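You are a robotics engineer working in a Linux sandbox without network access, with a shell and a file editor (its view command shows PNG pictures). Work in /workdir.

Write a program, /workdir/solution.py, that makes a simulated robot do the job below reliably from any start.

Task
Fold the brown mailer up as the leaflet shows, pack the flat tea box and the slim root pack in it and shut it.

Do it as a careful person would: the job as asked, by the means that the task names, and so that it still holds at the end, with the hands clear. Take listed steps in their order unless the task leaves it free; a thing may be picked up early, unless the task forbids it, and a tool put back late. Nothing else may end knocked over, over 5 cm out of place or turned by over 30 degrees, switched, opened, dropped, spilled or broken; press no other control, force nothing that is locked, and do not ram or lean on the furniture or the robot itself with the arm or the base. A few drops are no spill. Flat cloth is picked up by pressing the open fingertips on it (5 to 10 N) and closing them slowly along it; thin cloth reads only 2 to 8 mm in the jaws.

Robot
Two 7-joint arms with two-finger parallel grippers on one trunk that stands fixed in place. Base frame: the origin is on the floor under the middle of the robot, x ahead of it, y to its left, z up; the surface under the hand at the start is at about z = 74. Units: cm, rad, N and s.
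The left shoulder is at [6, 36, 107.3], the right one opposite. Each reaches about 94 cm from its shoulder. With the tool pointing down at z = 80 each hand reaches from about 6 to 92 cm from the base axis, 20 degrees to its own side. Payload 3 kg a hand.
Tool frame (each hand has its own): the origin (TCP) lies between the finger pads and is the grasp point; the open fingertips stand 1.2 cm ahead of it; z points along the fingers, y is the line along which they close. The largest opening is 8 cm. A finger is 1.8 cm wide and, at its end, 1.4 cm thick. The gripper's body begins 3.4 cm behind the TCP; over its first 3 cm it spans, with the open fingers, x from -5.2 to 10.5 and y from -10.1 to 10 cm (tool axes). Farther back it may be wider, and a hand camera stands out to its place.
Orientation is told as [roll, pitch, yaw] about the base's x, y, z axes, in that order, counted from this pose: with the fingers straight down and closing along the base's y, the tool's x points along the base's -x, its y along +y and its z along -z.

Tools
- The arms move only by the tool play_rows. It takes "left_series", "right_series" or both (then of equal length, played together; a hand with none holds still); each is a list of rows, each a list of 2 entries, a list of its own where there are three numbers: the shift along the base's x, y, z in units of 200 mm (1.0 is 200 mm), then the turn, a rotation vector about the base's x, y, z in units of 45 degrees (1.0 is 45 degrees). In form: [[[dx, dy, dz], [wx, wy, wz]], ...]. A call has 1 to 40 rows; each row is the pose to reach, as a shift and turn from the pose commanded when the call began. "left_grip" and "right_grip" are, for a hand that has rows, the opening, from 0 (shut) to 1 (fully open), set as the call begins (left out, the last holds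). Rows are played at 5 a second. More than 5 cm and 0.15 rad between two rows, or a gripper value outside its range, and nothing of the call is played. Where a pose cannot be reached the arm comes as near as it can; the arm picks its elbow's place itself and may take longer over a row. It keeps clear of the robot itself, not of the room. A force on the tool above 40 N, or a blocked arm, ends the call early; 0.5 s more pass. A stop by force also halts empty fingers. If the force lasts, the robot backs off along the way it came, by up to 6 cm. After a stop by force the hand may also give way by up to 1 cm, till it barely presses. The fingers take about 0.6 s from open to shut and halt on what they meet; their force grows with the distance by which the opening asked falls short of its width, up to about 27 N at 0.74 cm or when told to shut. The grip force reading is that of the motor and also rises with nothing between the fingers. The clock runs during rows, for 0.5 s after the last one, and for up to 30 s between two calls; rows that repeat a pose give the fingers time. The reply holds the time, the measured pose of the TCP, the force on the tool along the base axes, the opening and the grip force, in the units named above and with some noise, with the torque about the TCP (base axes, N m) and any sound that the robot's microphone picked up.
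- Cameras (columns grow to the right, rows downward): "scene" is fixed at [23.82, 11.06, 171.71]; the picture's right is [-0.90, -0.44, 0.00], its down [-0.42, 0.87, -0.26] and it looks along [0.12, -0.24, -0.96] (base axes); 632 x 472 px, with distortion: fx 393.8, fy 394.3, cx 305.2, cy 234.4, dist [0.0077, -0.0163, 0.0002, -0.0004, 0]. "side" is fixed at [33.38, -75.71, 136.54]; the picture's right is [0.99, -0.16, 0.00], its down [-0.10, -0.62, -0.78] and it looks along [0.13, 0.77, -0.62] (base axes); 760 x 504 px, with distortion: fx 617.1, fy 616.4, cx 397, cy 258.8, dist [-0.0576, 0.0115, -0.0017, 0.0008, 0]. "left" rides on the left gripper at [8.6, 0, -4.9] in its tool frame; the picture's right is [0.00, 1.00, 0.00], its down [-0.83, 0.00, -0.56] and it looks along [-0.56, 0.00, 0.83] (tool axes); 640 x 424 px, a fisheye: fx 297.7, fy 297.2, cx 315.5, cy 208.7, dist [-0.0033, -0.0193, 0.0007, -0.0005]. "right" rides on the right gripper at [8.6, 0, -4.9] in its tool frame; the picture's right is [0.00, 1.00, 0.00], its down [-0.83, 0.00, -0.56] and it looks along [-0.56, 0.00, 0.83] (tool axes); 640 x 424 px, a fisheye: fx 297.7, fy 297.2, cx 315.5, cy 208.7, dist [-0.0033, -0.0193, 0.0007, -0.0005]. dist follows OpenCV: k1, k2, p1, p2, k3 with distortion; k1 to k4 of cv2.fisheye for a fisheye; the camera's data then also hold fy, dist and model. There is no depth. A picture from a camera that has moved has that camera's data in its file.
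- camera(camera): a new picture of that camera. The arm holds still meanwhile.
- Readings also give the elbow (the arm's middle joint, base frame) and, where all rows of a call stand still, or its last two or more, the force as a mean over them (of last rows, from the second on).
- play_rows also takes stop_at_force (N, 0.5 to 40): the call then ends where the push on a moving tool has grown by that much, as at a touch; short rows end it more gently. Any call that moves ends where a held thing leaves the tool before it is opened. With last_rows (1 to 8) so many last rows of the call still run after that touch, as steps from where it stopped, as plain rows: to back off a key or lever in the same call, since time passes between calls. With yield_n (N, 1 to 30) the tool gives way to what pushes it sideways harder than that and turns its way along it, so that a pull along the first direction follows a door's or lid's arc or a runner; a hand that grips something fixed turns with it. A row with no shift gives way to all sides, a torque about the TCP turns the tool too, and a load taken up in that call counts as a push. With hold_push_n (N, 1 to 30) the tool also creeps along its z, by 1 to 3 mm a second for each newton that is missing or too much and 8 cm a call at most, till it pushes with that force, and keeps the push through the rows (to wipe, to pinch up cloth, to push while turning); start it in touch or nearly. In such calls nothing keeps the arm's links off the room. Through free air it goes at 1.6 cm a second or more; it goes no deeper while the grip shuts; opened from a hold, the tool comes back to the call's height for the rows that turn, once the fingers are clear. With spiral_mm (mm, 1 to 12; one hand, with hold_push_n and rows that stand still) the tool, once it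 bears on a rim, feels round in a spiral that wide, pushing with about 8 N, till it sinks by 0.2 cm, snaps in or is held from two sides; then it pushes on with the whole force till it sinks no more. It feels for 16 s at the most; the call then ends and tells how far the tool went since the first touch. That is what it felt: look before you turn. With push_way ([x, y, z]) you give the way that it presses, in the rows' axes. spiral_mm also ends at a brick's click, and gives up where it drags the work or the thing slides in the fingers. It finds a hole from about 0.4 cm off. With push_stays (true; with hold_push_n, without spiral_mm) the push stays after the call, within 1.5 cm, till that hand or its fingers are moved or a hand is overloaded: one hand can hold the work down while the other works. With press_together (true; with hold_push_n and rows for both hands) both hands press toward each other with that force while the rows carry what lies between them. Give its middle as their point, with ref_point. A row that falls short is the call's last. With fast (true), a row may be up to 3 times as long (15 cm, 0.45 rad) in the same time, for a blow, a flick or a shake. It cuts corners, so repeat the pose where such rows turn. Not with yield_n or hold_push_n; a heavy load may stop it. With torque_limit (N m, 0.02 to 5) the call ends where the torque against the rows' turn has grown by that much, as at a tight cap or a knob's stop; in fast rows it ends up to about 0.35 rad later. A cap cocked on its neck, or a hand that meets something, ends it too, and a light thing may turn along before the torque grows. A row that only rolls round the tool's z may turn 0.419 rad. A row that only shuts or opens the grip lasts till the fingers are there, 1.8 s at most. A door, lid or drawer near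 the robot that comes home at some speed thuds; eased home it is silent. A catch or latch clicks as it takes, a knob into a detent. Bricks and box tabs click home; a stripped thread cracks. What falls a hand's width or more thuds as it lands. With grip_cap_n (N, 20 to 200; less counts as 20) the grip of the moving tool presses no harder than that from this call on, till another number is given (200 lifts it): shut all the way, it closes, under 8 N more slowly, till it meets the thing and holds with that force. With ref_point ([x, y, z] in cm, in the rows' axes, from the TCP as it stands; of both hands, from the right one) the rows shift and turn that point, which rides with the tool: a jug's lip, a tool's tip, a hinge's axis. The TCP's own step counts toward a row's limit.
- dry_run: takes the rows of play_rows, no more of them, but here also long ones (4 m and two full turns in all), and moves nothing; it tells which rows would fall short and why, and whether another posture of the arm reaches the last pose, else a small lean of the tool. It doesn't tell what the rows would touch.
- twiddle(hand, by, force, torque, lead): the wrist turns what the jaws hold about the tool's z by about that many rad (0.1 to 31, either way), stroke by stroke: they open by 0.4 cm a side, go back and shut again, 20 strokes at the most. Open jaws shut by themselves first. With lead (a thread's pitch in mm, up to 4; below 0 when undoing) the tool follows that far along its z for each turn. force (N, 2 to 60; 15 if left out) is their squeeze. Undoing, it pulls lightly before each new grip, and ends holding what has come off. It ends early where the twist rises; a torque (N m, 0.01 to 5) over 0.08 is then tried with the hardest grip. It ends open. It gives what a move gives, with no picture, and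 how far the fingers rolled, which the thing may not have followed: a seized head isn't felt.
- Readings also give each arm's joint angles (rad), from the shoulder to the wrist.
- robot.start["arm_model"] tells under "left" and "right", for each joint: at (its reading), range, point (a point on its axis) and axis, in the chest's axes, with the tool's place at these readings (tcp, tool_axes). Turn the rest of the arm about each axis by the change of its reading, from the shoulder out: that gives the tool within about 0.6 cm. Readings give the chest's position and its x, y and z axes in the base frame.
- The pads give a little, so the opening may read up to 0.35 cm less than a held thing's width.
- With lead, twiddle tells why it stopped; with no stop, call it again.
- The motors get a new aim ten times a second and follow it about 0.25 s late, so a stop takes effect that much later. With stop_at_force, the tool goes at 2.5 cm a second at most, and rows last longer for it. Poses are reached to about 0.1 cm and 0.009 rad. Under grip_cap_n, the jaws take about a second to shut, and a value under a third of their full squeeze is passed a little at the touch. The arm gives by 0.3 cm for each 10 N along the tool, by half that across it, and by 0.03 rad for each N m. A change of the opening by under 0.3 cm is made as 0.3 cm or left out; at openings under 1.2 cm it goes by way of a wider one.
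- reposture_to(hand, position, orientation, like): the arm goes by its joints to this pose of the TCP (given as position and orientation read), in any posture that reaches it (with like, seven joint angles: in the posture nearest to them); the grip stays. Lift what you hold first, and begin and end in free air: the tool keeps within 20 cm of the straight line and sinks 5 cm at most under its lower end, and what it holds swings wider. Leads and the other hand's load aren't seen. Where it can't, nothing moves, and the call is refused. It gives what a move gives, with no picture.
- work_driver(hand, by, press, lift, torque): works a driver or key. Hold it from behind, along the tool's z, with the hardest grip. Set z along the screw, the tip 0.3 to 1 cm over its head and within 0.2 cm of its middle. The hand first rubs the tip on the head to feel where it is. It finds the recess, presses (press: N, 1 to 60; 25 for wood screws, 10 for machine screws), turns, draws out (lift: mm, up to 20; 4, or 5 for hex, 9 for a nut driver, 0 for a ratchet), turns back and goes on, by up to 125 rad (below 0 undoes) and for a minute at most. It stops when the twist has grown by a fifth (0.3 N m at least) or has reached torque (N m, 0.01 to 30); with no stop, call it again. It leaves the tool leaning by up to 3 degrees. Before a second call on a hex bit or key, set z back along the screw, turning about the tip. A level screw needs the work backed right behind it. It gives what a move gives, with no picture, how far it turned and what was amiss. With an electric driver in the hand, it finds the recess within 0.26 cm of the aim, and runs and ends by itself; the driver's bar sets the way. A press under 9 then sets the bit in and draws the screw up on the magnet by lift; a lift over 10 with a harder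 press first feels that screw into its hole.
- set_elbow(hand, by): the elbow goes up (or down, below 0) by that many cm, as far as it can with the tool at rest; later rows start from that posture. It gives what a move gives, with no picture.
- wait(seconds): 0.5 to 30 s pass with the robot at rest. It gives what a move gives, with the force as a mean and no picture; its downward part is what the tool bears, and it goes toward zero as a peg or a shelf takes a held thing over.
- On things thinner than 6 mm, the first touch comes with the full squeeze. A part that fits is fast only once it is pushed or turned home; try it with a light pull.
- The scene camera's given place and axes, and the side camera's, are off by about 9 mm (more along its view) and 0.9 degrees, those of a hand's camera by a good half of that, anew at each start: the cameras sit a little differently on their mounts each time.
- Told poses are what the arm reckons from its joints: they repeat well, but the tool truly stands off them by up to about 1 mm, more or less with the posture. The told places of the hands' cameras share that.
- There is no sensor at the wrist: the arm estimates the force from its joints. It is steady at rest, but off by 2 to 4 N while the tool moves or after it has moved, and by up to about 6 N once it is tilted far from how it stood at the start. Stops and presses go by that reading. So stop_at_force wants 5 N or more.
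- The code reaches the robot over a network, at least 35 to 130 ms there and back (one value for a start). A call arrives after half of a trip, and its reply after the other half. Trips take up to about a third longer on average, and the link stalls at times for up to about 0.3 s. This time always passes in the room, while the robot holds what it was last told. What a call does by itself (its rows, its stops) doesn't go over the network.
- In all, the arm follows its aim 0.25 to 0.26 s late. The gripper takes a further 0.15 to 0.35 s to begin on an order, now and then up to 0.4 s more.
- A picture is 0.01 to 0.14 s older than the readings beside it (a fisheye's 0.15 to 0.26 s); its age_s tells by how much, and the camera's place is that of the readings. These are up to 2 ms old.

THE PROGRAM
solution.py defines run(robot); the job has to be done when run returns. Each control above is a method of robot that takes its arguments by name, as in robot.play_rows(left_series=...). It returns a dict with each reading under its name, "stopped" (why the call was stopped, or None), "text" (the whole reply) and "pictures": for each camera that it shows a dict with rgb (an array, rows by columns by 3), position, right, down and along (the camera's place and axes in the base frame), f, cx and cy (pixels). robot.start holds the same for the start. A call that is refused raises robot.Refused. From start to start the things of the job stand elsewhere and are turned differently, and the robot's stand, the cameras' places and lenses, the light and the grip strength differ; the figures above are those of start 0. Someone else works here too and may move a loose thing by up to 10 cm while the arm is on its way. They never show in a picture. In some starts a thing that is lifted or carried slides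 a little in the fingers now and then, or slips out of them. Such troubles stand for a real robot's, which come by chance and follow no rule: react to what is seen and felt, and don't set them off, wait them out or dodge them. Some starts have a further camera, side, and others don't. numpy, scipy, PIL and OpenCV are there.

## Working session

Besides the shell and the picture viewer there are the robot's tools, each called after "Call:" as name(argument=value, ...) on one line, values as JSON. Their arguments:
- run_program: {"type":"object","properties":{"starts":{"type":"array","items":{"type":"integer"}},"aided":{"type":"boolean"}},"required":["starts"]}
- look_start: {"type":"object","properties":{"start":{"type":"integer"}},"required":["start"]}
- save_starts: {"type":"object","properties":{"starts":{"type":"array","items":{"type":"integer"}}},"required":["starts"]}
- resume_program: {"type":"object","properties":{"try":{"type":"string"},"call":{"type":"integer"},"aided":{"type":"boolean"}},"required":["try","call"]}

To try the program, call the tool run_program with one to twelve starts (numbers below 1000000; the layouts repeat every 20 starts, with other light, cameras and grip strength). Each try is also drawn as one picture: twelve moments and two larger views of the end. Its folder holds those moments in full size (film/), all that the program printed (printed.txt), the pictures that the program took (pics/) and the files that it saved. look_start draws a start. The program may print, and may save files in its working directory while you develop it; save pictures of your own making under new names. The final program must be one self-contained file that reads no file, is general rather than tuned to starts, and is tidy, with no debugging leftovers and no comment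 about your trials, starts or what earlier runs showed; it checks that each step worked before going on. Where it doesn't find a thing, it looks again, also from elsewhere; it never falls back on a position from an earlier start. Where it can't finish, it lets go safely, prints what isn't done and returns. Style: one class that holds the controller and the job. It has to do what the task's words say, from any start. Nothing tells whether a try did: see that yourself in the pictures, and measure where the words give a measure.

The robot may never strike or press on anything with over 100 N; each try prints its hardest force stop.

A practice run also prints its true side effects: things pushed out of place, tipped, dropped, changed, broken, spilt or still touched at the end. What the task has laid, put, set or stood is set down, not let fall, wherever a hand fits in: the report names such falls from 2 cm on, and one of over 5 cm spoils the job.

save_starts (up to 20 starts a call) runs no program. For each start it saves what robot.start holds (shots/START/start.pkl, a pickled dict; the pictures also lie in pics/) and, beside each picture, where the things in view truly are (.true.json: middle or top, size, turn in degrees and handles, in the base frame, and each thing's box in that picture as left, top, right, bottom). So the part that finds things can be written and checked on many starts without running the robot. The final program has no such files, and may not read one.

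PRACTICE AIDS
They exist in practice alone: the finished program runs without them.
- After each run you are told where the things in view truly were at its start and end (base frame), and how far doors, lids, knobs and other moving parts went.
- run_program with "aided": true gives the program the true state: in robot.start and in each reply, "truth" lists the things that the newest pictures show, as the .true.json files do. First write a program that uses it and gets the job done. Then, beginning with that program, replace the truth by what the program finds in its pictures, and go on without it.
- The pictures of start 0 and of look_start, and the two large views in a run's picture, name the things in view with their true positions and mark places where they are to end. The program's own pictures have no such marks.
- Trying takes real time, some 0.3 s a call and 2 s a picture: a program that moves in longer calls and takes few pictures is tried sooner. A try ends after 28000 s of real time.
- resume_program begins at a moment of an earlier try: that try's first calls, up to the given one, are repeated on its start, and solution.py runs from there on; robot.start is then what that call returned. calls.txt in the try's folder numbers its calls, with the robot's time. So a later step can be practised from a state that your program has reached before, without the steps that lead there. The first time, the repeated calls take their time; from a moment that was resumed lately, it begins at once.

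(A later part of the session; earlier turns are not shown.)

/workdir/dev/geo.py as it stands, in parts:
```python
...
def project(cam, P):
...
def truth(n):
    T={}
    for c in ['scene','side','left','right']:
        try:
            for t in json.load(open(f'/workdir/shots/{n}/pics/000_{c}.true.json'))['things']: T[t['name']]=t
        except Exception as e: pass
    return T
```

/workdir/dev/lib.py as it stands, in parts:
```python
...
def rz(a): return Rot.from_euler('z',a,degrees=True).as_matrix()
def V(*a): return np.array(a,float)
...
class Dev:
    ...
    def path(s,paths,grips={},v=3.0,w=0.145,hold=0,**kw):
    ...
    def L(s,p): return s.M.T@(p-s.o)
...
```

```bash
cd /workdir && for f in e22 e23 e24 e25 geo edge0 mont; do echo "#### $f"; cat dev/$f.py; done; cat dev/calls.sh mk.sh
```

```text
#### e22
def run(robot):
    d=resumed(robot); W=d.W; O=d.O; k=Ops(d)
    d.M=rz(270); d.o=V(46.6,-9.2,74)
    def rep(tag,h='right'):
        d.T={}; d.look(h); d.look('side'); print(tag,d.s['t'],[round(d.T.get(n,{}).get('now',-1),1) for n in (h+' outer wall',h+' wall top',h+' inner wall','front wall','back wall')],np.round(d.M.T@d.F(h)),d.L(V(*d.T['brown mailer']['centre'])) if 'brown mailer' in d.T else '')
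    k.drag(1,rep); rep('dragged')
    k.roll(1,rep)
#### e23
def run(robot):
    d=resumed(robot); W=d.W; O=d.O; k=Ops(d)
    d.M=rz(270); d.o=V(46.6,-9.2,74)
    def rep(tag,h='left'):
        d.T={}; d.look(h); print(tag,d.s['t'],[round(d.T.get(n,{}).get('now',-1)) for n in (h+' outer wall',h+' wall top',h+' inner wall',h+' front ear',h+' back ear')],np.round(d.M.T@d.F(h)),d.L(V(*d.T['brown mailer']['centre'])) if 'brown mailer' in d.T else '')
    H=k.fw(89,1)
    d.path({'right':[back(H,7),H]},{'right':2.5}); d.go('right',grip=0,hold=4); print(d.s['right_width'])
    d.go('left',d=V(0,0,7))
    k.ears(-1,rep)
    d.go('left',d=V(0,0,9))
    k.crease(-1,H,rep,piv=8)
    k.roll(-1,rep)
#### e24
def run(robot):
    d=resumed(robot); W=d.W; O=d.O; k=Ops(d)
    d.M=rz(270); d.o=V(46.6,-9.25,74)
    def rep(tag,h='right'):
        d.T={}; d.look(h); d.look('side'); print(tag,d.s['t'],[round(d.T.get(n,{}).get('now',-1)) for n in ('left wall top','right lid wing','left lid wing','lid','tuck flap')],np.round(d.M.T@d.F(h)),d.L(V(*d.T['brown mailer']['centre'])) if 'brown mailer' in d.T else '')
    def home(h):
        sg=1 if h=='left' else -1
        d.s=robot.reposture_to(hand=h,position=[47,-9+sg*27,96],orientation=[0,0,0],like=[-.3*sg,0,.6*sg,2.2,0,.95,0]); d.sync(h); print(h,d.s[h+'_joint angles'],d.s[h+'_elbow'])
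    print(d.s['left_joint angles'],d.s['left_elbow'],d.s['right_joint angles'],d.s['right_elbow'])
    d.go('right',grip=2.5,hold=3); d.path({'right':[back(k.fw(89,1),6),(V(47,-36,96),O(0))]}); d.go('left',d=V(0,0,10)); d.go('left',V(47,14,96))
    home('left'); home('right')
    R=O(180,0,-10); d.path({'left':[(W(-7.3,0,12),R),(W(-7.3,0,8),R)]},{'left':0}); d.go('left',W(-7.3,0,6.9),v=.3,hold=2); rep('press','left'); d.go('left',d=V(0,0,8)); rep('after','left')
    for h,c,yaw,z in (('left',V(55.3,18.7,74),-57,3.9),('right',V(56.3,-37.3,74),169,4.15)):
        R=rz(yaw if h=='left' else yaw-180)@R0; B=O(180) if h=='left' else O(0)
        d.path({h:[(c+V(0,0,14),R),(c+V(0,0,5),R)]},{h:8}); d.go(h,c+V(0,0,2.05),v=1); d.go(h,grip=0,hold=6,grip_cap_n=20); print(d.s[h+'_width'],d.s[h+'_grasp_force'])
        w=d.s[h+'_width']
        d.path({h:[(c+V(0,0,14),R),(W(0,.1,14),B),(W(0,.1,9),B)]}); d.go(h,W(0,.1,z),v=.5,hold=1); rep('low',h)
        d.go(h,grip=w+.6,hold=4,grip_cap_n=200); rep('let',h); d.go(h,d=V(0,0,10),v=1); rep('out',h)
        print([(d.L(V(*d.T[n]['centre'])),d.T[n]['yaw']) for n in ('slim root pack','flat tea box') if n in d.T])
        d.go(h,V(47,-9+(27 if h=='left' else -27),96),B)
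    H=k.fw(89,-1,4.5,35,4.7)
    d.path({'left':[back(H,7),H]},{'left':2.2},v=2); d.go('left',grip=0,hold=4); print(d.s['left_width'],d.F('left'))
    k.wing(1,rep)
#### e25
def run(robot):
    d=resumed(robot); W=d.W; O=d.O; k=Ops(d)
    d.M=rz(270); d.o=V(46.6,-9.25,74)
    def rep(tag,h='right'):
        d.T={}; d.look(h); d.look('side'); print(tag,[round(d.T.get(n,{}).get('now',-1)) for n in ('right lid wing','left lid wing','lid','tuck flap')],np.round(d.M.T@d.F(h)),d.L(V(*d.T['brown mailer']['centre'])) if 'brown mailer' in d.T else '')
    H=k.fw(89,1,4.5,35,4.7)
    d.path({'right':[back(H,10),H]},{'right':2.2},v=2); d.go('right',grip=0,hold=4)
    d.go('left',grip=2.2,hold=3); d.path({'left':[back(d.cmd['left'],10)]})
    k.wing(-1,lambda t:None,145)
    k.rimpress()
    d.go('right',grip=2.2,hold=3); d.path({'right':[back(H,12),(W(14,8,20),O(-60))]})
    k.flip(rep); k.shut(rep)
    d.go('right',d=V(0,-12,5)); d.go('right',hold=40); rep('end')
#### geo
import numpy as np, cv2, json, pickle
from PIL import Image
def project(cam, P):
    P=np.asarray(P,float); d=P-np.array(cam['position'])
    x=d@np.array(cam['right']); y=d@np.array(cam['down']); z=d@np.array(cam['along'])
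    k=cam.get('dist',[0]*5)
    if cam.get('model')=='fisheye':
        r=np.hypot(x,y)+1e-12; th=np.arctan2(r,z); t2=th*th
        td=th*(1+t2*(k[0]+t2*(k[1]+t2*(k[2]+t2*k[3]))))
        a=x/r*td; b=y/r*td
    else:
        a0=x/z;b0=y/z;r2=a0*a0+b0*b0
        g=1+r2*(k[0]+r2*(k[1]+r2*k[4]))
        a=a0*g+2*k[2]*a0*b0+k[3]*(r2+2*a0*a0); b=b0*g+k[2]*(r2+2*b0*b0)+2*k[3]*a0*b0
    return np.stack([cam['f']*a+cam['cx'],cam.get('fy',cam['f'])*b+cam['cy']],-1)
def rectify(cam,o,ex,ey,xr,yr,res):
    xs=np.arange(xr[0],xr[1],res); ys=np.arange(yr[1],yr[0],-res)
    X,Y=np.meshgrid(xs,ys)
    P=np.array(o)+X[...,None]*np.array(ex)+Y[...,None]*np.array(ey)
    uv=project(cam,P).astype(np.float32)
    return cv2.remap(cam['rgb'],uv[...,0],uv[...,1],cv2.INTER_CUBIC)
def loadpic(p):
    c=json.load(open(p[:-4]+'.json')); c['rgb']=np.array(Image.open(p).convert('RGB')); return c
def truth(n):
    T={}
    for c in ['scene','side','left','right']:
        try:
            for t in json.load(open(f'/workdir/shots/{n}/pics/000_{c}.true.json'))['things']: T[t['name']]=t
        except Exception as e: pass
    return T
#### edge0
import sys; sys.path.insert(0,'dev')
from geo import *
out={}
for n in range(20):
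    s=pickle.load(open(f'shots/{n}/start.pkl','rb')); T=truth(n); m=T['brown mailer']
    im=rectify(s['pictures']['scene'],[0,0,74],[0,1,0],[1,0,0],(-50,50),(10,50),0.25).astype(float)+3
    g=cv2.GaussianBlur(np.log(im[...,1])-0.5*np.log(im[...,0]*im[...,2]),(0,0),1)
    G=g>0.1
    P=np.array([(-50+j*.25,50-np.nonzero(G[:,j])[0].max()*.25) for j in range(G.shape[1]) if G[:,j].sum()>8])
    best=None; rng=np.random.default_rng(0)
    for i in range(500):
        a,b=P[rng.choice(len(P),2,False)]; k=(b[1]-a[1])/(b[0]-a[0]); 
        if abs(k)>0.3: continue
        inl=abs(P[:,1]-a[1]-k*(P[:,0]-a[0]))<0.3
        if best is None or inl.sum()>best.sum(): best=inl
    k,c=np.polyfit(*P[best].T,1); yaw=-np.degrees(np.arctan(k))
    a=np.radians(yaw); f=lambda p:np.round([np.cos(a)*(p[0]-c)+np.sin(a)*p[1],-np.sin(a)*(p[0]-m['centre'][0])+np.cos(a)*(p[1]-m['centre'][1])])
    print(n,round(c,1),round(yaw,1),'mailer',f(m['centre']),round(m['yaw']+90-yaw),*[(k[:6],f(T[k]['centre']).tolist()) for k in ('flat tea box','slim root pack','muslin','leaflet','folded yellow t-shirt') if k in T])
    out[tuple(m['centre'][:2])]=(round(float(c),1),round(float(yaw),1))
open('dev/edges.py','w').write('EDGES='+repr(out)+'\n')
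#### mont
import sys,glob
from PIL import Image
run=glob.glob('/workdir/runs/'+sys.argv[1]+'*')[0]; ims=[]
for a in sys.argv[2:]:
    n,*c=a.split(':'); im=Image.open(sorted(glob.glob(f'{run}/pics/*{n}*.png')+glob.glob(f'{run}/film/{n}*.png')+glob.glob(f'{run}/{n}*.png'))[0]).convert('RGB')
    if c: im=im.crop(tuple(map(int,c[0].split(','))))
    k=400/im.height; ims.append(im.resize((int(im.width*k),400),Image.LANCZOS))
n=3 if len(ims) in (3,5,6,9) else 2; w=max(i.width for i in ims)
M=Image.new('RGB',(w*min(n,len(ims)),400*((len(ims)+n-1)//n)))
for i,im in enumerate(ims): M.paste(im,(i%n*w,i//n*400))
M.save('/workdir/v/m.png')
#!/bin/bash
sed -n "${2:-1},${3:-9999}p" /workdir/runs/$1*/calls.txt | grep -v camera | tr '\n' ';' | sed 's/ s play_rows//g'; echo
#!/bin/bash
cat "$@" > /workdir/solution.py
```

View /workdir/start0/pics/000_scene.png

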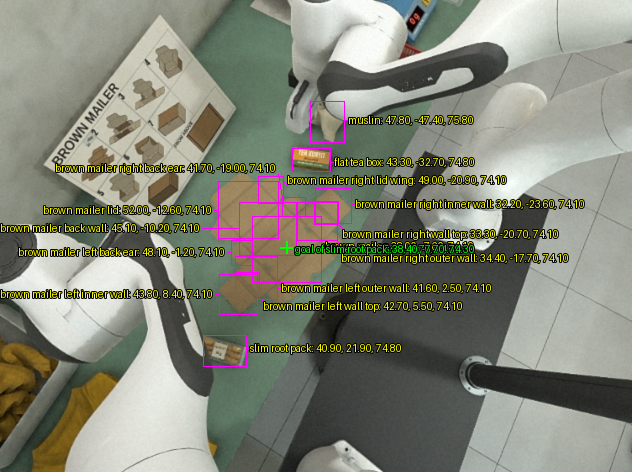

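```bash
cd /workdir && python3 dev/edge0.py; cat dev/kin.py dev/model.py dev/k2.py; ls runs | tr '\n' ' '
```

```text
0 24.7 -3.8 mailer [14.  0.] -16 ('flat t', [21.0, -25.0]) ('slim r', [15.0, 30.0]) ('muslin', [26.0, -39.0])
1 34.4 6.6 mailer [19.  0.] -3 ('flat t', [5.0, -23.0]) ('slim r', [11.0, 33.0]) ('muslin', [26.0, -34.0])
2 34.7 -3.4 mailer [14.  0.] -48 ('flat t', [12.0, -24.0]) ('slim r', [13.0, 32.0]) ('leafle', [56.0, 15.0])
3 33.0 5.0 mailer [17.  0.] 67 ('flat t', [14.0, -19.0]) ('slim r', [10.0, 31.0]) ('muslin', [26.0, -36.0])
4 26.6 -7.6 mailer [19.  0.] 22 ('flat t', [17.0, -26.0]) ('slim r', [16.0, 26.0]) ('muslin', [27.0, -44.0]) ('leafle', [51.0, -6.0])
5 37.3 -3.3 mailer [16.  0.] -10 ('flat t', [21.0, -28.0]) ('slim r', [17.0, 28.0])
6 22.9 1.9 mailer [17.  0.] 15 ('flat t', [18.0, -29.0]) ('slim r', [9.0, 25.0]) ('muslin', [26.0, -44.0]) ('leafle', [53.0, -5.0])
7 23.3 1.1 mailer [15.  0.] -26 ('flat t', [15.0, -29.0]) ('slim r', [19.0, 29.0]) ('muslin', [27.0, -40.0]) ('leafle', [51.0, -1.0])
8 28.2 -2.9 mailer [19.  0.] -37 ('flat t', [20.0, -30.0]) ('slim r', [11.0, 21.0]) ('muslin', [26.0, -47.0])
9 23.5 -7.0 mailer [14.  0.] -22 ('flat t', [13.0, -29.0]) ('slim r', [8.0, 23.0]) ('muslin', [27.0, -42.0]) ('leafle', [54.0, 5.0]) ('folded', [22.0, 58.0])
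10 33.4 -0.3 mailer [15.  0.] 65 ('flat t', [9.0, -25.0]) ('slim r', [19.0, 32.0]) ('muslin', [25.0, -38.0])
11 32.1 -0.5 mailer [15.  0.] 19 ('flat t', [13.0, -24.0]) ('slim r', [13.0, 27.0]) ('muslin', [27.0, -35.0])
12 36.0 -5.1 mailer [11.  0.] -34 ('flat t', [10.0, -23.0]) ('slim r', [21.0, 27.0]) ('leafle', [52.0, 6.0])
13 27.2 3.2 mailer [18.  0.] 19 ('flat t', [8.0, -26.0]) ('slim r', [15.0, 30.0])
14 23.3 -1.1 mailer [21.  0.] -71 ('flat t', [13.0, -29.0]) ('slim r', [17.0, 30.0]) ('muslin', [29.0, -40.0]) ('leafle', [50.0, 7.0])
15 24.6 0.8 mailer [11.  0.] 19 ('flat t', [9.0, -32.0]) ('slim r', [12.0, 27.0]) ('leafle', [52.0, 4.0]) ('folded', [23.0, 57.0])
16 27.7 -6.5 mailer [10.  0.] 19 ('flat t', [15.0, -28.0]) ('slim r', [8.0, 30.0]) ('muslin', [26.0, -40.0]) ('leafle', [54.0, -8.0])
17 25.1 3.6 mailer [14.  0.] -33 ('flat t', [9.0, -22.0]) ('slim r', [22.0, 31.0]) ('muslin', [28.0, -37.0]) ('leafle', [56.0, 4.0])
18 22.9 -1.1 mailer [19.  0.] -16 ('flat t', [21.0, -29.0]) ('slim r', [9.0, 24.0]) ('muslin', [27.0, -43.0])
19 37.9 -4.1 mailer [18.  0.] 39 ('flat t', [21.0, -22.0]) ('slim r', [14.0, 34.0]) ('muslin', [27.0, -35.0])
import numpy as np, pickle
from scipy.spatial.transform import Rotation as Rot
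from lib import rx,ry,rz,V,R0
S=pickle.load(open('/workdir/shots/5/start.pkl','rb'))
def rod(a,t):
    K=np.array([[0,-a[2],a[1]],[a[2],0,-a[0]],[-a[1],a[0],0]]); return np.eye(3)+np.sin(t)*K+(1-np.cos(t))*K@K
class Arm:
    def __init__(s,h):
        m=S['arm_model'][h]; c=V(*S['chest position'])
        s.q0=V(*m['at']); s.lo,s.hi=np.array(m['range']).T
        s.pt=np.array(m['point'])+c; s.ax=np.array(m['axis'],float); s.ax/=np.linalg.norm(s.ax,axis=1)[:,None]
        s.tcp=V(*m['tcp'])+c; s.R=np.array(m['tool_axes']).T
    def fk(s,q):
        R=np.eye(3); t=np.zeros(3); P=[];A=[]
        for p,a,d in zip(s.pt,s.ax,q-s.q0):
            P.append(R@p+t); A.append(R@a); E=rod(a,d); t=t+R@(p-E@p); R=R@E
        return R@s.tcp+t,R@s.R,np.array(P),np.array(A)
    def ik(s,q,p,R,gain=0.05,it=12):
        for i in range(it):
            x,X,P,A=s.fk(q); e=np.r_[(p-x)/30,Rot.from_matrix(R@X.T).as_rotvec()]
            J=np.r_[np.cross(A,x-P).T/30,A.T]; Ji=J.T@np.linalg.inv(J@J.T+1e-3*np.eye(6))
            g=np.exp(-(q-s.lo)/.3)-np.exp(-(s.hi-q)/.3)
            dq=Ji@e+(np.eye(7)-Ji@J)@g*gain*(i<it-3)
            q=np.clip(q+dq*min(1,.3/np.abs(dq).max()),s.lo,s.hi)
        x,X,P,A=s.fk(q); return q,np.linalg.norm(p-x)+30*Rot.from_matrix(R@X.T).magnitude()
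    def margin(s,q): return np.minimum(q-s.lo,s.hi-q)
import numpy as np, cv2
from scipy.spatial.transform import Rotation as Rot
from lib import rx,ry,rz,V,R0
EAR=[(0,.3),(4.0,.3),(4.3,.7),(4.3,4.0),(1.9,5.45),(0,5.45)]
WING=[(0,.1),(1.3,.5),(3,1.8),(4.8,4.0),(4.8,6.5),(0,8.35)]
def panels(a):
    """a: dict of angles f,b,l,t, and per side (R,L): fe,be,o,p,i,w. returns name->(origin,u(out),v(along),outline)"""
    g=lambda k:np.radians(a.get(k,0)); X,Y,Z=np.eye(3); P={}
    rect=lambda L,w,w2=None:[(0,-w),(L,-(w2 or w)),(L,w2 or w),(0,w)]
    def turn(u,n,t): return u*np.cos(t)+n*np.sin(t),n*np.cos(t)-u*np.sin(t)
    P['floor']=(V(0,-4.66,.15),Y,X,rect(9.32,7.84))
    uf,nf=turn(-Y,Z,g('f')); of=V(0,-4.66,.15); P['FW']=(of,uf,X,rect(5.68,7.48))
    ub,nb=turn(Y,Z,g('b')); ob=V(0,4.66,.15); P['BW']=(ob,ub,X,rect(5.68,7.48))
    ul,nl=turn(ub,nb,g('l')); ol=ob+5.68*ub; P['lid']=(ol,ul,X,rect(8.97,6.7))
    ut,nt=turn(ul,nl,g('t')); P['tuck']=(ol+8.97*ul,ut,X,[(0,-6.3),(3.8,-6.3),(5,-5),(5,5),(3.8,6.3),(0,6.3)])
    for s,k in ((1,'R'),(-1,'L')):
        P['fe'+k]=(of+s*7.48*X,turn(s*X,nf,g('fe'+k))[0],uf,EAR)
        P['be'+k]=(ob+s*7.48*X,turn(s*X,nb,g('be'+k))[0],ub,EAR)
        P['w'+k]=(ol+s*6.7*X,turn(s*X,nl,g('w'+k))[0],ul,WING)
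        o,u,n=V(s*7.84,0,.15),s*X,Z
        for q,L,w,w2 in (('o',5.69,4.8,4.8),('p',.69,4.4,4.4),('i',5.58,4.4,4.1)):
            u,n=turn(u,n,g(q+k)); P[q+k]=(o,u,Y,rect(L,w,w2)); o=o+L*u
    return P
def samples(p,step=0.3):
    o,u,v,ol=p; ol=np.array(ol,float); pts=[]
    for a,b in zip(ol,np.roll(ol,-1,0)): pts+=list(np.linspace(a,b,int(np.linalg.norm(b-a)/step)+2))
    for x in np.arange(0,ol[:,0].max(),.4):
        for y in np.arange(ol[:,1].min(),ol[:,1].max(),.4):
            if cv2.pointPolygonTest(ol.astype(np.float32),(x,y),False)>0: pts.append((x,y))
    pts=np.array(pts); return o+pts[:,:1]*u+pts[:,1:]*v
def boxes(g):
    B={}
    for s,k in ((1,'+'),(-1,'-')):
        y=lambda a,b:sorted((s*(g/2+a),s*(g/2+b)))
        B['tip'+k]=((-.9,.9),y(0,1.4),(-.8,1.22)); B['sh'+k]=((-1,1),y(1.0,2.0),(-2,-.8)); B['rt'+k]=((-1.05,1.05),y(1.2,2.6),(-3.4,-2))
    B['palm']=((-1.9,1.9),(-9,9),(-4.3,-3.4)); B['body']=((-2.1,2.1),(-10.1,10.1),(-12,-4.2)); B['flange']=((-3.15,3.15),(-3.15,3.15),(-11,-8))
    B['box']=((-5.2,-2),(-1.8,1.8),(-9.2,-4.5)); B['cam']=((7.6,10.2),(-1.8,1.8),(-8.5,-4.9)); B['cam2']=((9,11.2),(-1.8,1.8),(-8.5,-6.3)); B['brk']=((3,8),(-.7,.7),(-10,-7.3))
    B['wrist']=((-4.2,4.2),(-4.2,4.2),(-29,-11))
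    return {k:np.array(v,float) for k,v in B.items()}
def sdf(b,q):
    d=np.abs(q-b.mean(1))-(b[:,1]-b[:,0])/2
    return np.linalg.norm(np.maximum(d,0),axis=1)+np.minimum(d.max(1),0)
def bpts(b,step=1.0):
    ax=[np.linspace(lo,hi,int((hi-lo)/step)+2) for lo,hi in b]; G=np.stack(np.meshgrid(*ax,indexing='ij'),-1)
    m=np.ones(G.shape[:3],bool); m[1:-1,1:-1,1:-1]=False; return G[m]
def check(tag,a,hands,T=None,lim=0.4,ignore=()):
    """hands: name->(p,R,g) in the box frame"""
    S={k:samples(p) for k,p in panels(a).items()}
    if T is not None: S={k:T(v) for k,v in S.items()}
    out=[]
    for h,(p,R,g) in hands.items():
        B=boxes(g); low=min(((bpts(b,50)@R.T+p)[:,2].min(),k) for k,b in B.items())
        out.append(f'{h}:low {low[0]:.1f}{low[1]}')
        for n,s in S.items():
            q=(s-p)@R; d=min((sdf(b,q).min()-.15,k) for k,b in B.items() if not (h+n in ignore and k[:3]=='tip'))
            if d[0]<lim: out.append(f'{h}.{d[1]}~{n} {d[0]:.1f}')
    if len(hands)==2:
        (p,R,g),(p2,R2,g2)=hands.values()
        d=min((sdf(b2,(bpts(b)@R.T+p-p2)@R2).min(),k,k2) for k,b in boxes(g).items() for k2,b2 in boxes(g2).items())
        out.append(f'| gap {d[0]:.1f} {d[1]}/{d[2]}')
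    print(tag,' '.join(out))
def O(cam,tx=0,ty=0): return rx(tx)@ry(ty)@rz(cam+180)@R0
from kin import *
log=pickle.load(open('runs/027_start5/iklog.pkl','rb'))
from lib import split,join
for h in ('left','right'):
    a=Arm(h); rows=[]
    for A,B in zip(log,log[1:]):
        (p0,R0_),q=A[h]; (p1,R1),q1=B[h]; q=V(*q); q1=V(*q1); qs=q
        u0,u1=split(h,p0,R0_),split(h,p1,R1)
        for u in np.linspace(0,1,9)[1:]: q,e=a.ik(q,p0+(p1-p0)*u,join(u0+(u1-u0)*u),gain=0,it=5)
        x,X,P,Ax=a.fk(q1); J=np.r_[np.cross(Ax,x-P).T/30,Ax.T]; n=np.linalg.svd(J)[2][-1]; n*=np.sign(n[0]-n[2])
        rows.append((q1,n@(q1-q),n@(a.q0-q1),n@((a.lo+a.hi)/2-q1),np.linalg.norm(x-p1),P[3,2]))
    for r in rows[:26 if h=='left' else 0]: print(r[0],'drift %.3f home %.2f mid %.2f err %.2f elb %.0f'%r[1:])
    D=np.array([r[1:4] for r in rows]); print(h,np.corrcoef(D.T)[0],D[:,0].std())
002_start7 003_start7 004_start14 005_start15 006_start16 007_start16 008_start16 009_start16 010_start16 011_start16 012_start16 013_start16 014_start16 015_start16 016_start0 016_start11 016_start15 016_start16 016_start5 017_start5 018_start5 019_start5 020_start5 021_start5 022_start5 023_start5 024_start5 025_start5 026_start5 027_start5 028_start5 029_start5 030_start5 031_start5 032_start5 033_start5 034_start5 035_start5 036_start5 037_start5 038_start5 039_start5 040_start5 041_start5 042_start5 043_start5 044_start5 045_start5 046_start5 
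```

```bash
cd /workdir && python3 - <<'E'
from PIL import Image
M=Image.new('RGB',(5*400,4*300))
for n in range(20):
    im=Image.open(f'shots/{n}/pics/000_scene.png').convert('RGB'); print(n,im.size,end='; ')
    k=min(400/im.width,300/im.height)
    M.paste(im.resize((int(im.width*k),int(im.height*k)),Image.LANCZOS),(n%5*400,n//5*300))
M.save('v/all.png')
E
```

```text
0 (632, 472); 1 (632, 472); 2 (632, 472); 3 (632, 472); 4 (632, 472); 5 (632, 472); 6 (632, 472); 7 (632, 472); 8 (632, 472); 9 (632, 472); 10 (632, 472); 11 (632, 472); 12 (632, 472); 13 (632, 472); 14 (632, 472); 15 (632, 472); 16 (632, 472); 17 (632, 472); 18 (632, 472); 19 (632, 472); 
```

View /workdir/v/all.png

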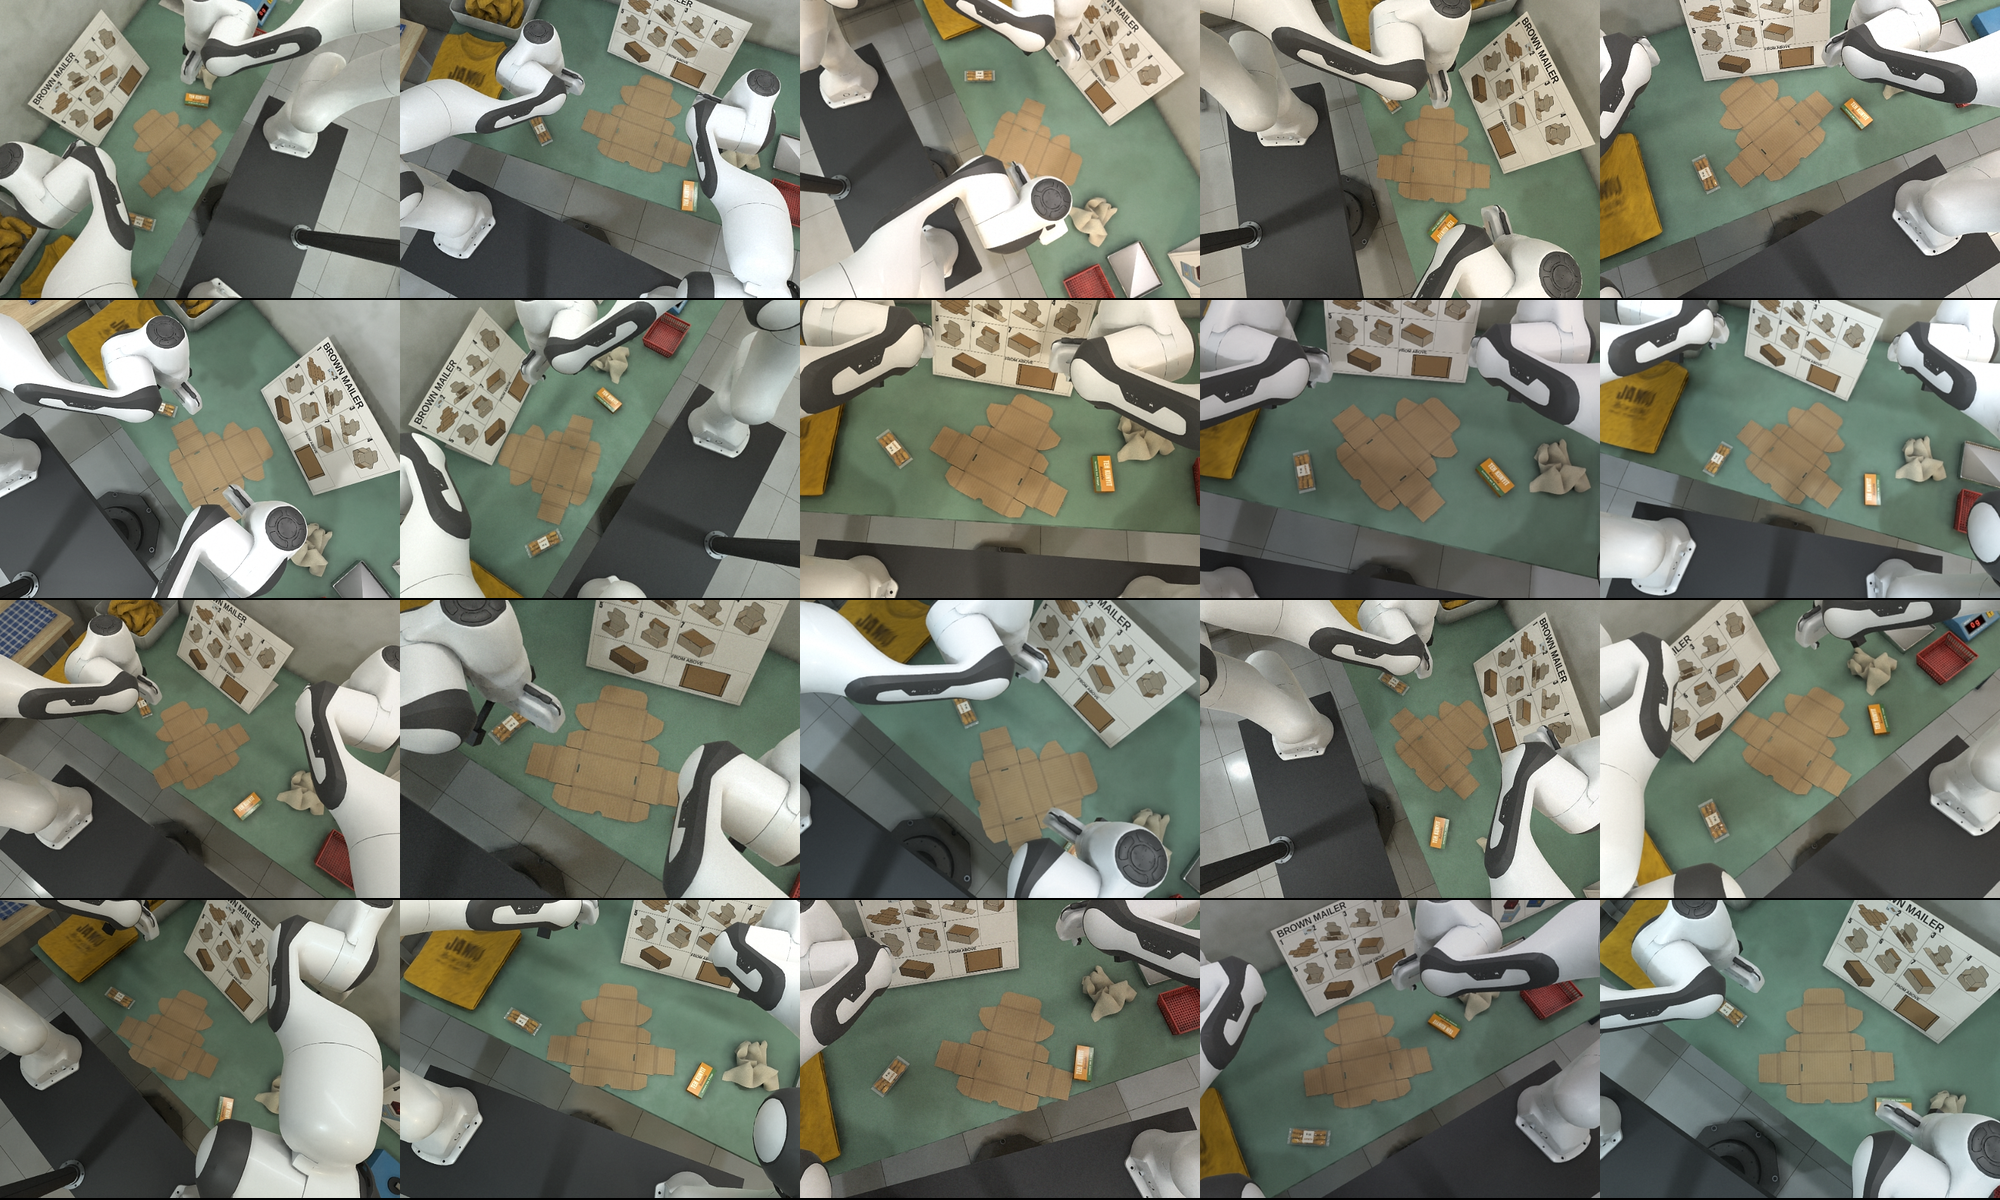

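```bash
cd /workdir && for r in runs/016_*; do echo $r; head -8 $r/printed.txt; done; ls runs/016_start0 runs/046_start5; for r in 002 003 004 005; do head -12 runs/$r*/printed.txt | cut -c1-220; done
```

```text
runs/016_start0
fit [38.01 -7.61 74.  ] -109.8 12
goal [31.54 -7.18 74.  ] -93.8
fit [34.28 -7.47 74.  ] -93.87 13
   >> 21.1 ['right hand out of reach, approached as far as the arm can: row 1 (row 1: joint 2, 4 at its end (1 is at the sh']
   short right 31.16
   >> 21.8 ['right hand out of reach, approached as far as the arm can: row 1 (row 1: joint 2, 4 at its end (1 is at the sh']
   short right 26.67
Traceback (most recent call last):
runs/016_start11
fit [ 47.02 -12.18  74.  ] -70.74 12
   short left 0.66
goal [ 39.29 -12.11  74.  ] -90.5
fit [ 41.6  -11.92  74.  ] -82.92 12
   >> 27.2 ["right hand out of reach, approached as far as the arm can: row 23 (row 23: the arm would meet the robot's body"]
   short right 2.1
   >> 30.4 ['stopped in row 13 (left hand): the force on the tool passed its limit at 40 N (the readings are from after the']
90 finger r 4.54 a 46.7 FW 39.0 [0.74 1.12 0.4 ] [0.13 0.39 0.5 ] 5
runs/016_start15
fit [35.61 10.93 74.  ] -70.16 10
goal [31.75 10.88 74.  ] -89.2
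fit [32.64 10.83 74.  ] -84.37 13
   >> 20.4 ['right hand out of reach, approached as far as the arm can: row 5 (row 5: the arm would meet the other arm; sho']
   short right 28.9
   >> 21.2 ['right hand out of reach, approached as far as the arm can: row 1 (row 1: the arm would meet the other arm; sho']
   short right 23.71
Traceback (most recent call last):
runs/016_start16
fit [37.92 -2.72 74.  ] -77.72 11
goal [34.78 -2.36 74.  ] -96.5
fit [35.47 -2.4  74.  ] -92.82 13
   >> 24.0 ["right hand out of reach, approached as far as the arm can: row 21 (row 21: the arm would meet the robot's body"]
   short right 2.77
   >> 24.8 ["right hand out of reach, approached as far as the arm can: row 1 (row 1: the arm would meet the robot's body; "]
   short right 7.73
90 finger r 6.94 a 6.7 FW 0.0 [-0.83 -1.54  1.2 ] [-0.    0.03  0.1 ] 0
runs/016_start5
fit [53.08 -9.52 74.  ] -103.05 13
   short left 0.69
goal [44.09 -9.01 74.  ] -93.3
fit [46.82 -8.9  74.  ] -90.03 13
90 finger r 4.40 a 87.7 FW 86.3 [ 1.6 -3.5 -0.8] [0.2  0.28 0.1 ] 0
140 finger r 4.38 a 136.1 FW 135.7 [ 1.9 -1.6  5.6] [0.2  0.28 0.1 ] 0
rest finger r 4.56 a 50.5 FW 79.3 [1.7 0.9 0.9] [0.2  0.28 0.1 ] 0
runs/016_start0:
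calls.txt
film
film.png
pics
printed.txt
solution.py

runs/046_start5:
calls.txt
film
film.png
pics
printed.txt
solution.py
[{'name': 'brown mailer', 'centre': [38.2, 4.0, 74.1], 'size': [15.6, 9.3, 0.3], 'yaw': -115.0, 'tilt': 0, 'foot_top_z': [74.0, 74.3]}, {'name': 'flat tea box', 'centre': [38.8, -24.9, 74.8], 'size': [10.0, 5.0, 1.7], 'y
t: 1.4
left_position: [49.98, 35.0, 104.99]
left_orientation: [-0.002, 0.0, 0.0]
left_contact_force: [1.1, 0.4, 0.9]
left_ft_torque: [-0.21, 0.0, -0.19]
left_width: 7.99
left_grasp_force: 0.2
left_joint angles: [0.038, -0.298, -0.016, 2.452, -0.003, 0.988, 0.026]
left_elbow: [4.61, 36.21, 139.9]
right_position: [52.02, -15.11, 102.68]
right_orientation: [0.0, 0.0, -0.002]
   >> 39.4 ["stopped in row 19 (right hand): the force on the tool changed by as much as was asked; the commanded pose now lies on the row's line, as far along as the tool got"]
0 h 1.24 down in tool [-0. -0.  1.] [-0.7 -0.8  0.8] [0.04, 0.04, 0.11]
   >> 46.1 ["stopped in row 19 (right hand): the force on the tool changed by as much as was asked; the commanded pose now lies on the row's line, as far along as the tool got"]
y-15 h 1.43 down in tool [0.26 0.01 0.97] [-0.2  1.5 -1. ] [-0.11, 0.13, 0.06]
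   >> 52.8 ["stopped in row 19 (right hand): the force on the tool changed by as much as was asked; the commanded pose now lies on the row's line, as far along as the tool got"]
y-25 h 1.51 down in tool [ 0.42 -0.    0.91] [-1.9 -0.7  2.9] [0.04, 0.2, 0.01]
   >> 59.3 ["stopped in row 19 (right hand): the force on the tool changed by as much as was asked; the commanded pose now lies on the row's line, as far along as the tool got"]
y-35 h 1.52 down in tool [0.57 0.   0.82] [ 1.1 -0.1 -1.5] [0.19, 0.22, 0.02]
   >> 65.0 ["stopped in row 15 (right hand): the force on the tool changed by as much as was asked; the commanded pose now lies on the row's line, as far along as the tool got"]
y-45 h 3.23 down in tool [ 0.7  -0.    0.71] [ 0.2 -0.2 -2.8] [0.27, 0.14, -0.14]
   >> 70.2 ["stopped in row 12 (right hand): the force on the tool changed by as much as was asked; the commanded pose now lies on the row's line, as far along as the tool got"]
y-55 h 5.01 down in tool [ 0.82 -0.    0.57] [ 0.6  0.7 -1.4] [0.12, 0.19, -0.04]head: cannot open 'runs/004*/printed.txt' for reading: No such file or directory
```

```bash
cd /workdir
python3 - <<'E'
import sys; sys.path.insert(0,'dev')
from geo import *
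from lib import rz,V
np.set_printoptions(precision=2,suppress=True,linewidth=200)
for n in range(20):
    s=pickle.load(open(f'shots/{n}/start.pkl','rb')); T=truth(n); m=T['brown mailer']
    o=V(*m['centre']); M=rz(m['yaw'])
    row=[]
    for c in ('scene','left','right'):
        cam=s['pictures'][c]; L=np.log(cv2.GaussianBlur(cam['rgb'].astype(np.float32),(0,0),1)+8); uv=np.dstack([L[...,0]-L[...,1],L[...,2]-L[...,1]])
        def med(P):
            q=project(cam,np.array(P)@M.T+o).astype(int); ok=(q>=0).all(1)&(q[:,0]<uv.shape[1])&(q[:,1]<uv.shape[0])
            return np.median(uv[q[ok,1],q[ok,0]],0) if ok.sum()>len(P)*.6 else V(np.nan,np.nan)
        card=med([(x,y,0) for x in range(-5,6) for y in range(-8,22)]); tab=med([(s_*x,y,0) for s_ in (1,-1) for x in range(13,18) for y in range(7,14)])
        row+= [tab,card-tab]
    print(n,m['centre'][2],m['size'],np.round(s['pictures']['scene']['position']),*row)
print(s.keys(), s['pictures']['left'].keys())
E
```

```text
0 74.1 [15.6, 9.3, 0.3] [ 24.  11. 172.] [-0.2  -0.16] [ 0.34 -0.15] [-0.21 -0.14] [ 0.34 -0.15] [-0.21 -0.17] [ 0.35 -0.15]
1 74.1 [15.6, 9.3, 0.3] [ 12.  -9. 208.] [-0.21 -0.13] [ 0.34 -0.15] [-0.25 -0.1 ] [ 0.35 -0.14] [-0.19 -0.16] [ 0.34 -0.14]
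2 74.1 [15.6, 9.3, 0.3] [ 28. -32. 175.] [-0.07 -0.1 ] [ 0.26 -0.21] [nan nan] [nan nan] [-0.13 -0.17] [ 0.34 -0.15]
3 74.1 [15.6, 9.3, 0.3] [ 34.  -1. 171.] [-0.15 -0.2 ] [ 0.34 -0.15] [-0.17 -0.16] [ 0.34 -0.15] [-0.15 -0.18] [ 0.34 -0.15]
4 74.2 [15.6, 9.3, 0.3] [ 19.   3. 172.] [-0.16 -0.14] [ 0.34 -0.15] [-0.18 -0.14] [ 0.34 -0.15] [-0.2  -0.14] [ 0.35 -0.14]
5 74.1 [15.6, 9.3, 0.3] [ 41. -16. 176.] [-0.2  -0.12] [ 0.34 -0.15] [-0.2  -0.16] [ 0.34 -0.14] [-0.2  -0.14] [ 0.34 -0.14]
6 74.1 [15.6, 9.3, 0.3] [ 19.  19. 173.] [-0.2  -0.16] [ 0.35 -0.15] [-0.23 -0.12] [ 0.35 -0.15] [-0.2  -0.15] [ 0.34 -0.15]
7 74.1 [15.6, 9.3, 0.3] [ 11.   4. 169.] [-0.15 -0.23] [ 0.36 -0.15] [-0.09 -0.26] [ 0.36 -0.15] [-0.16 -0.2 ] [ 0.37 -0.15]
8 74.1 [15.6, 9.3, 0.3] [ 15.  -4. 169.] [-0.19 -0.11] [ 0.37 -0.15] [-0.22 -0.08] [ 0.36 -0.15] [nan nan] [nan nan]
9 74.1 [15.6, 9.3, 0.3] [ 13.  -3. 175.] [-0.21 -0.12] [ 0.35 -0.15] [-0.1 -0.1] [ 0.27 -0.22] [nan nan] [nan nan]
10 74.1 [15.6, 9.3, 0.3] [ 24.  -8. 171.] [-0.17 -0.18] [ 0.36 -0.15] [-0.13 -0.19] [ 0.33 -0.15] [-0.21 -0.16] [ 0.34 -0.15]
11 74.1 [15.6, 9.3, 0.3] [ 21. -24. 173.] [-0.19 -0.16] [ 0.34 -0.15] [-0.19 -0.12] [ 0.35 -0.14] [-0.19 -0.19] [ 0.36 -0.14]
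12 74.1 [15.6, 9.3, 0.3] [ 36. -15. 173.] [-0.22 -0.1 ] [ 0.33 -0.16] [-0.05 -0.15] [nan nan] [-0.18 -0.13] [ 0.33 -0.14]
13 74.1 [15.6, 9.3, 0.3] [ 24.   1. 174.] [-0.19 -0.17] [ 0.36 -0.14] [-0.21 -0.15] [ 0.36 -0.15] [-0.24 -0.12] [ 0.36 -0.14]
14 74.1 [15.6, 9.3, 0.3] [ 14.  19. 173.] [-0.18 -0.16] [ 0.35 -0.15] [nan nan] [nan nan] [nan nan] [nan nan]
15 74.1 [15.6, 9.3, 0.3] [ 21. -18. 171.] [-0.18 -0.17] [ 0.36 -0.16] [-0.16 -0.21] [ 0.36 -0.15] [nan nan] [nan nan]
16 74.1 [15.6, 9.3, 0.3] [ 11.  -9. 172.] [-0.2  -0.16] [ 0.35 -0.14] [nan nan] [nan nan] [-0.02 -0.01] [nan nan]
17 74.1 [15.6, 9.3, 0.3] [ 17.   6. 173.] [-0.17 -0.16] [ 0.35 -0.15] [-0.19 -0.13] [ 0.33 -0.15] [nan nan] [nan nan]
18 74.1 [15.6, 9.3, 0.3] [ 10.  12. 174.] [-0.19 -0.1 ] [ 0.36 -0.15] [-0.18 -0.12] [ 0.34 -0.15] [-0.2 -0.1] [ 0.36 -0.15]
19 74.1 [15.6, 9.3, 0.3] [ 40.  -8. 174.] [-0.25 -0.11] [ 0.35 -0.15] [-0.23 -0.13] [ 0.35 -0.15] [-0.21 -0.14] [ 0.35 -0.14]
dict_keys(['stopped', 'text', 't', 'left_position', 'left_orientation', 'left_contact_force', 'left_ft_torque', 'left_width', 'left_grasp_force', 'left_joint angles', 'left_elbow', 'right_position', 'right_orientation', 'right_contact_force', 'right_ft_torque', 'right_width', 'right_grasp_force', 'right_joint angles', 'right_elbow', 'chest position', 'chest axes', 'pictures', 'arm_model']) dict_keys(['position', 'right', 'down', 'along', 'f', 'cx', 'cy', 'fy', 'dist', 'model', 'age_s', 'rgb'])
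```

```bash
cd /workdir && ls runs/016_start5/pics runs/045_start5/pics | tr '\n' ' ' | cut -c1-1500; python3 - <<'E'
import sys; sys.path.insert(0,'dev')
from geo import *
from lib import rz,V
import model
best=[]
for n in range(20):
    s=pickle.load(open(f'shots/{n}/start.pkl','rb')); T=truth(n); m=T['brown mailer']
    for c in ('left','right'):
        cam=s['pictures'][c]; best.append((np.linalg.norm(V(*cam['position'])[:2]+[14,0]-V(*m['centre'])[:2]),n,c))
best.sort(); print(best[:4])
ims=[np.array(Image.open(f'shots/{n}/pics/000_{c}.png').convert('RGB')) for _,n,c in best[:4]]
Image.fromarray(np.vstack([np.hstack(ims[:2]),np.hstack(ims[2:])])).save('v/m.png')
E
```

```text
runs/016_start5/pics: 000_left.json 000_left.png 000_right.json 000_right.png 000_scene.json 000_scene.png 000_side.json 000_side.png 010_left.json 010_left.png 011_right.json 011_right.png 019_right.json 019_right.png 024_right.json 024_right.png 026_right.json 026_right.png  runs/045_start5/pics: 313_left.json 313_left.png 314_side.json 314_side.png 316_left.json 316_left.png 317_side.json 317_side.png 324_left.json 324_left.png 325_side.json 325_side.png 327_left.json 327_left.png 328_side.json 328_side.png 330_left.json 330_left.png 331_side.json 331_side.png 339_right.json 339_right.png 340_side.json 340_side.png 342_right.json 342_right.png 343_side.json 343_side.png 345_right.json 345_right.png 346_side.json 346_side.png 352_right.json 352_right.png 353_side.json 353_side.png 355_right.json 355_right.png 356_side.json 356_side.png 358_right.json 358_right.png 359_side.json 359_side.png 361_right.json 361_right.png 362_side.json 362_side.png 364_right.json 364_right.png 365_side.json 365_side.png 367_right.json 367_right.png 368_side.json 368_side.png 371_right.json 371_right.png 372_side.json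 372_side.png 374_right.json 374_right.png 375_side.json 375_side.png 377_right.json 377_right.png 378_side.json 378_side.png 381_right.json 381_right.png 382_side.json 382_side.png 
[(np.float64(16.781540453724737), 11, 'left'), (np.float64(18.143773036499333), 12, 'right'), (np.float64(18.567210345121854), 5, 'right'), (np.float64(19.516928549338907), 2, 'right')]
```

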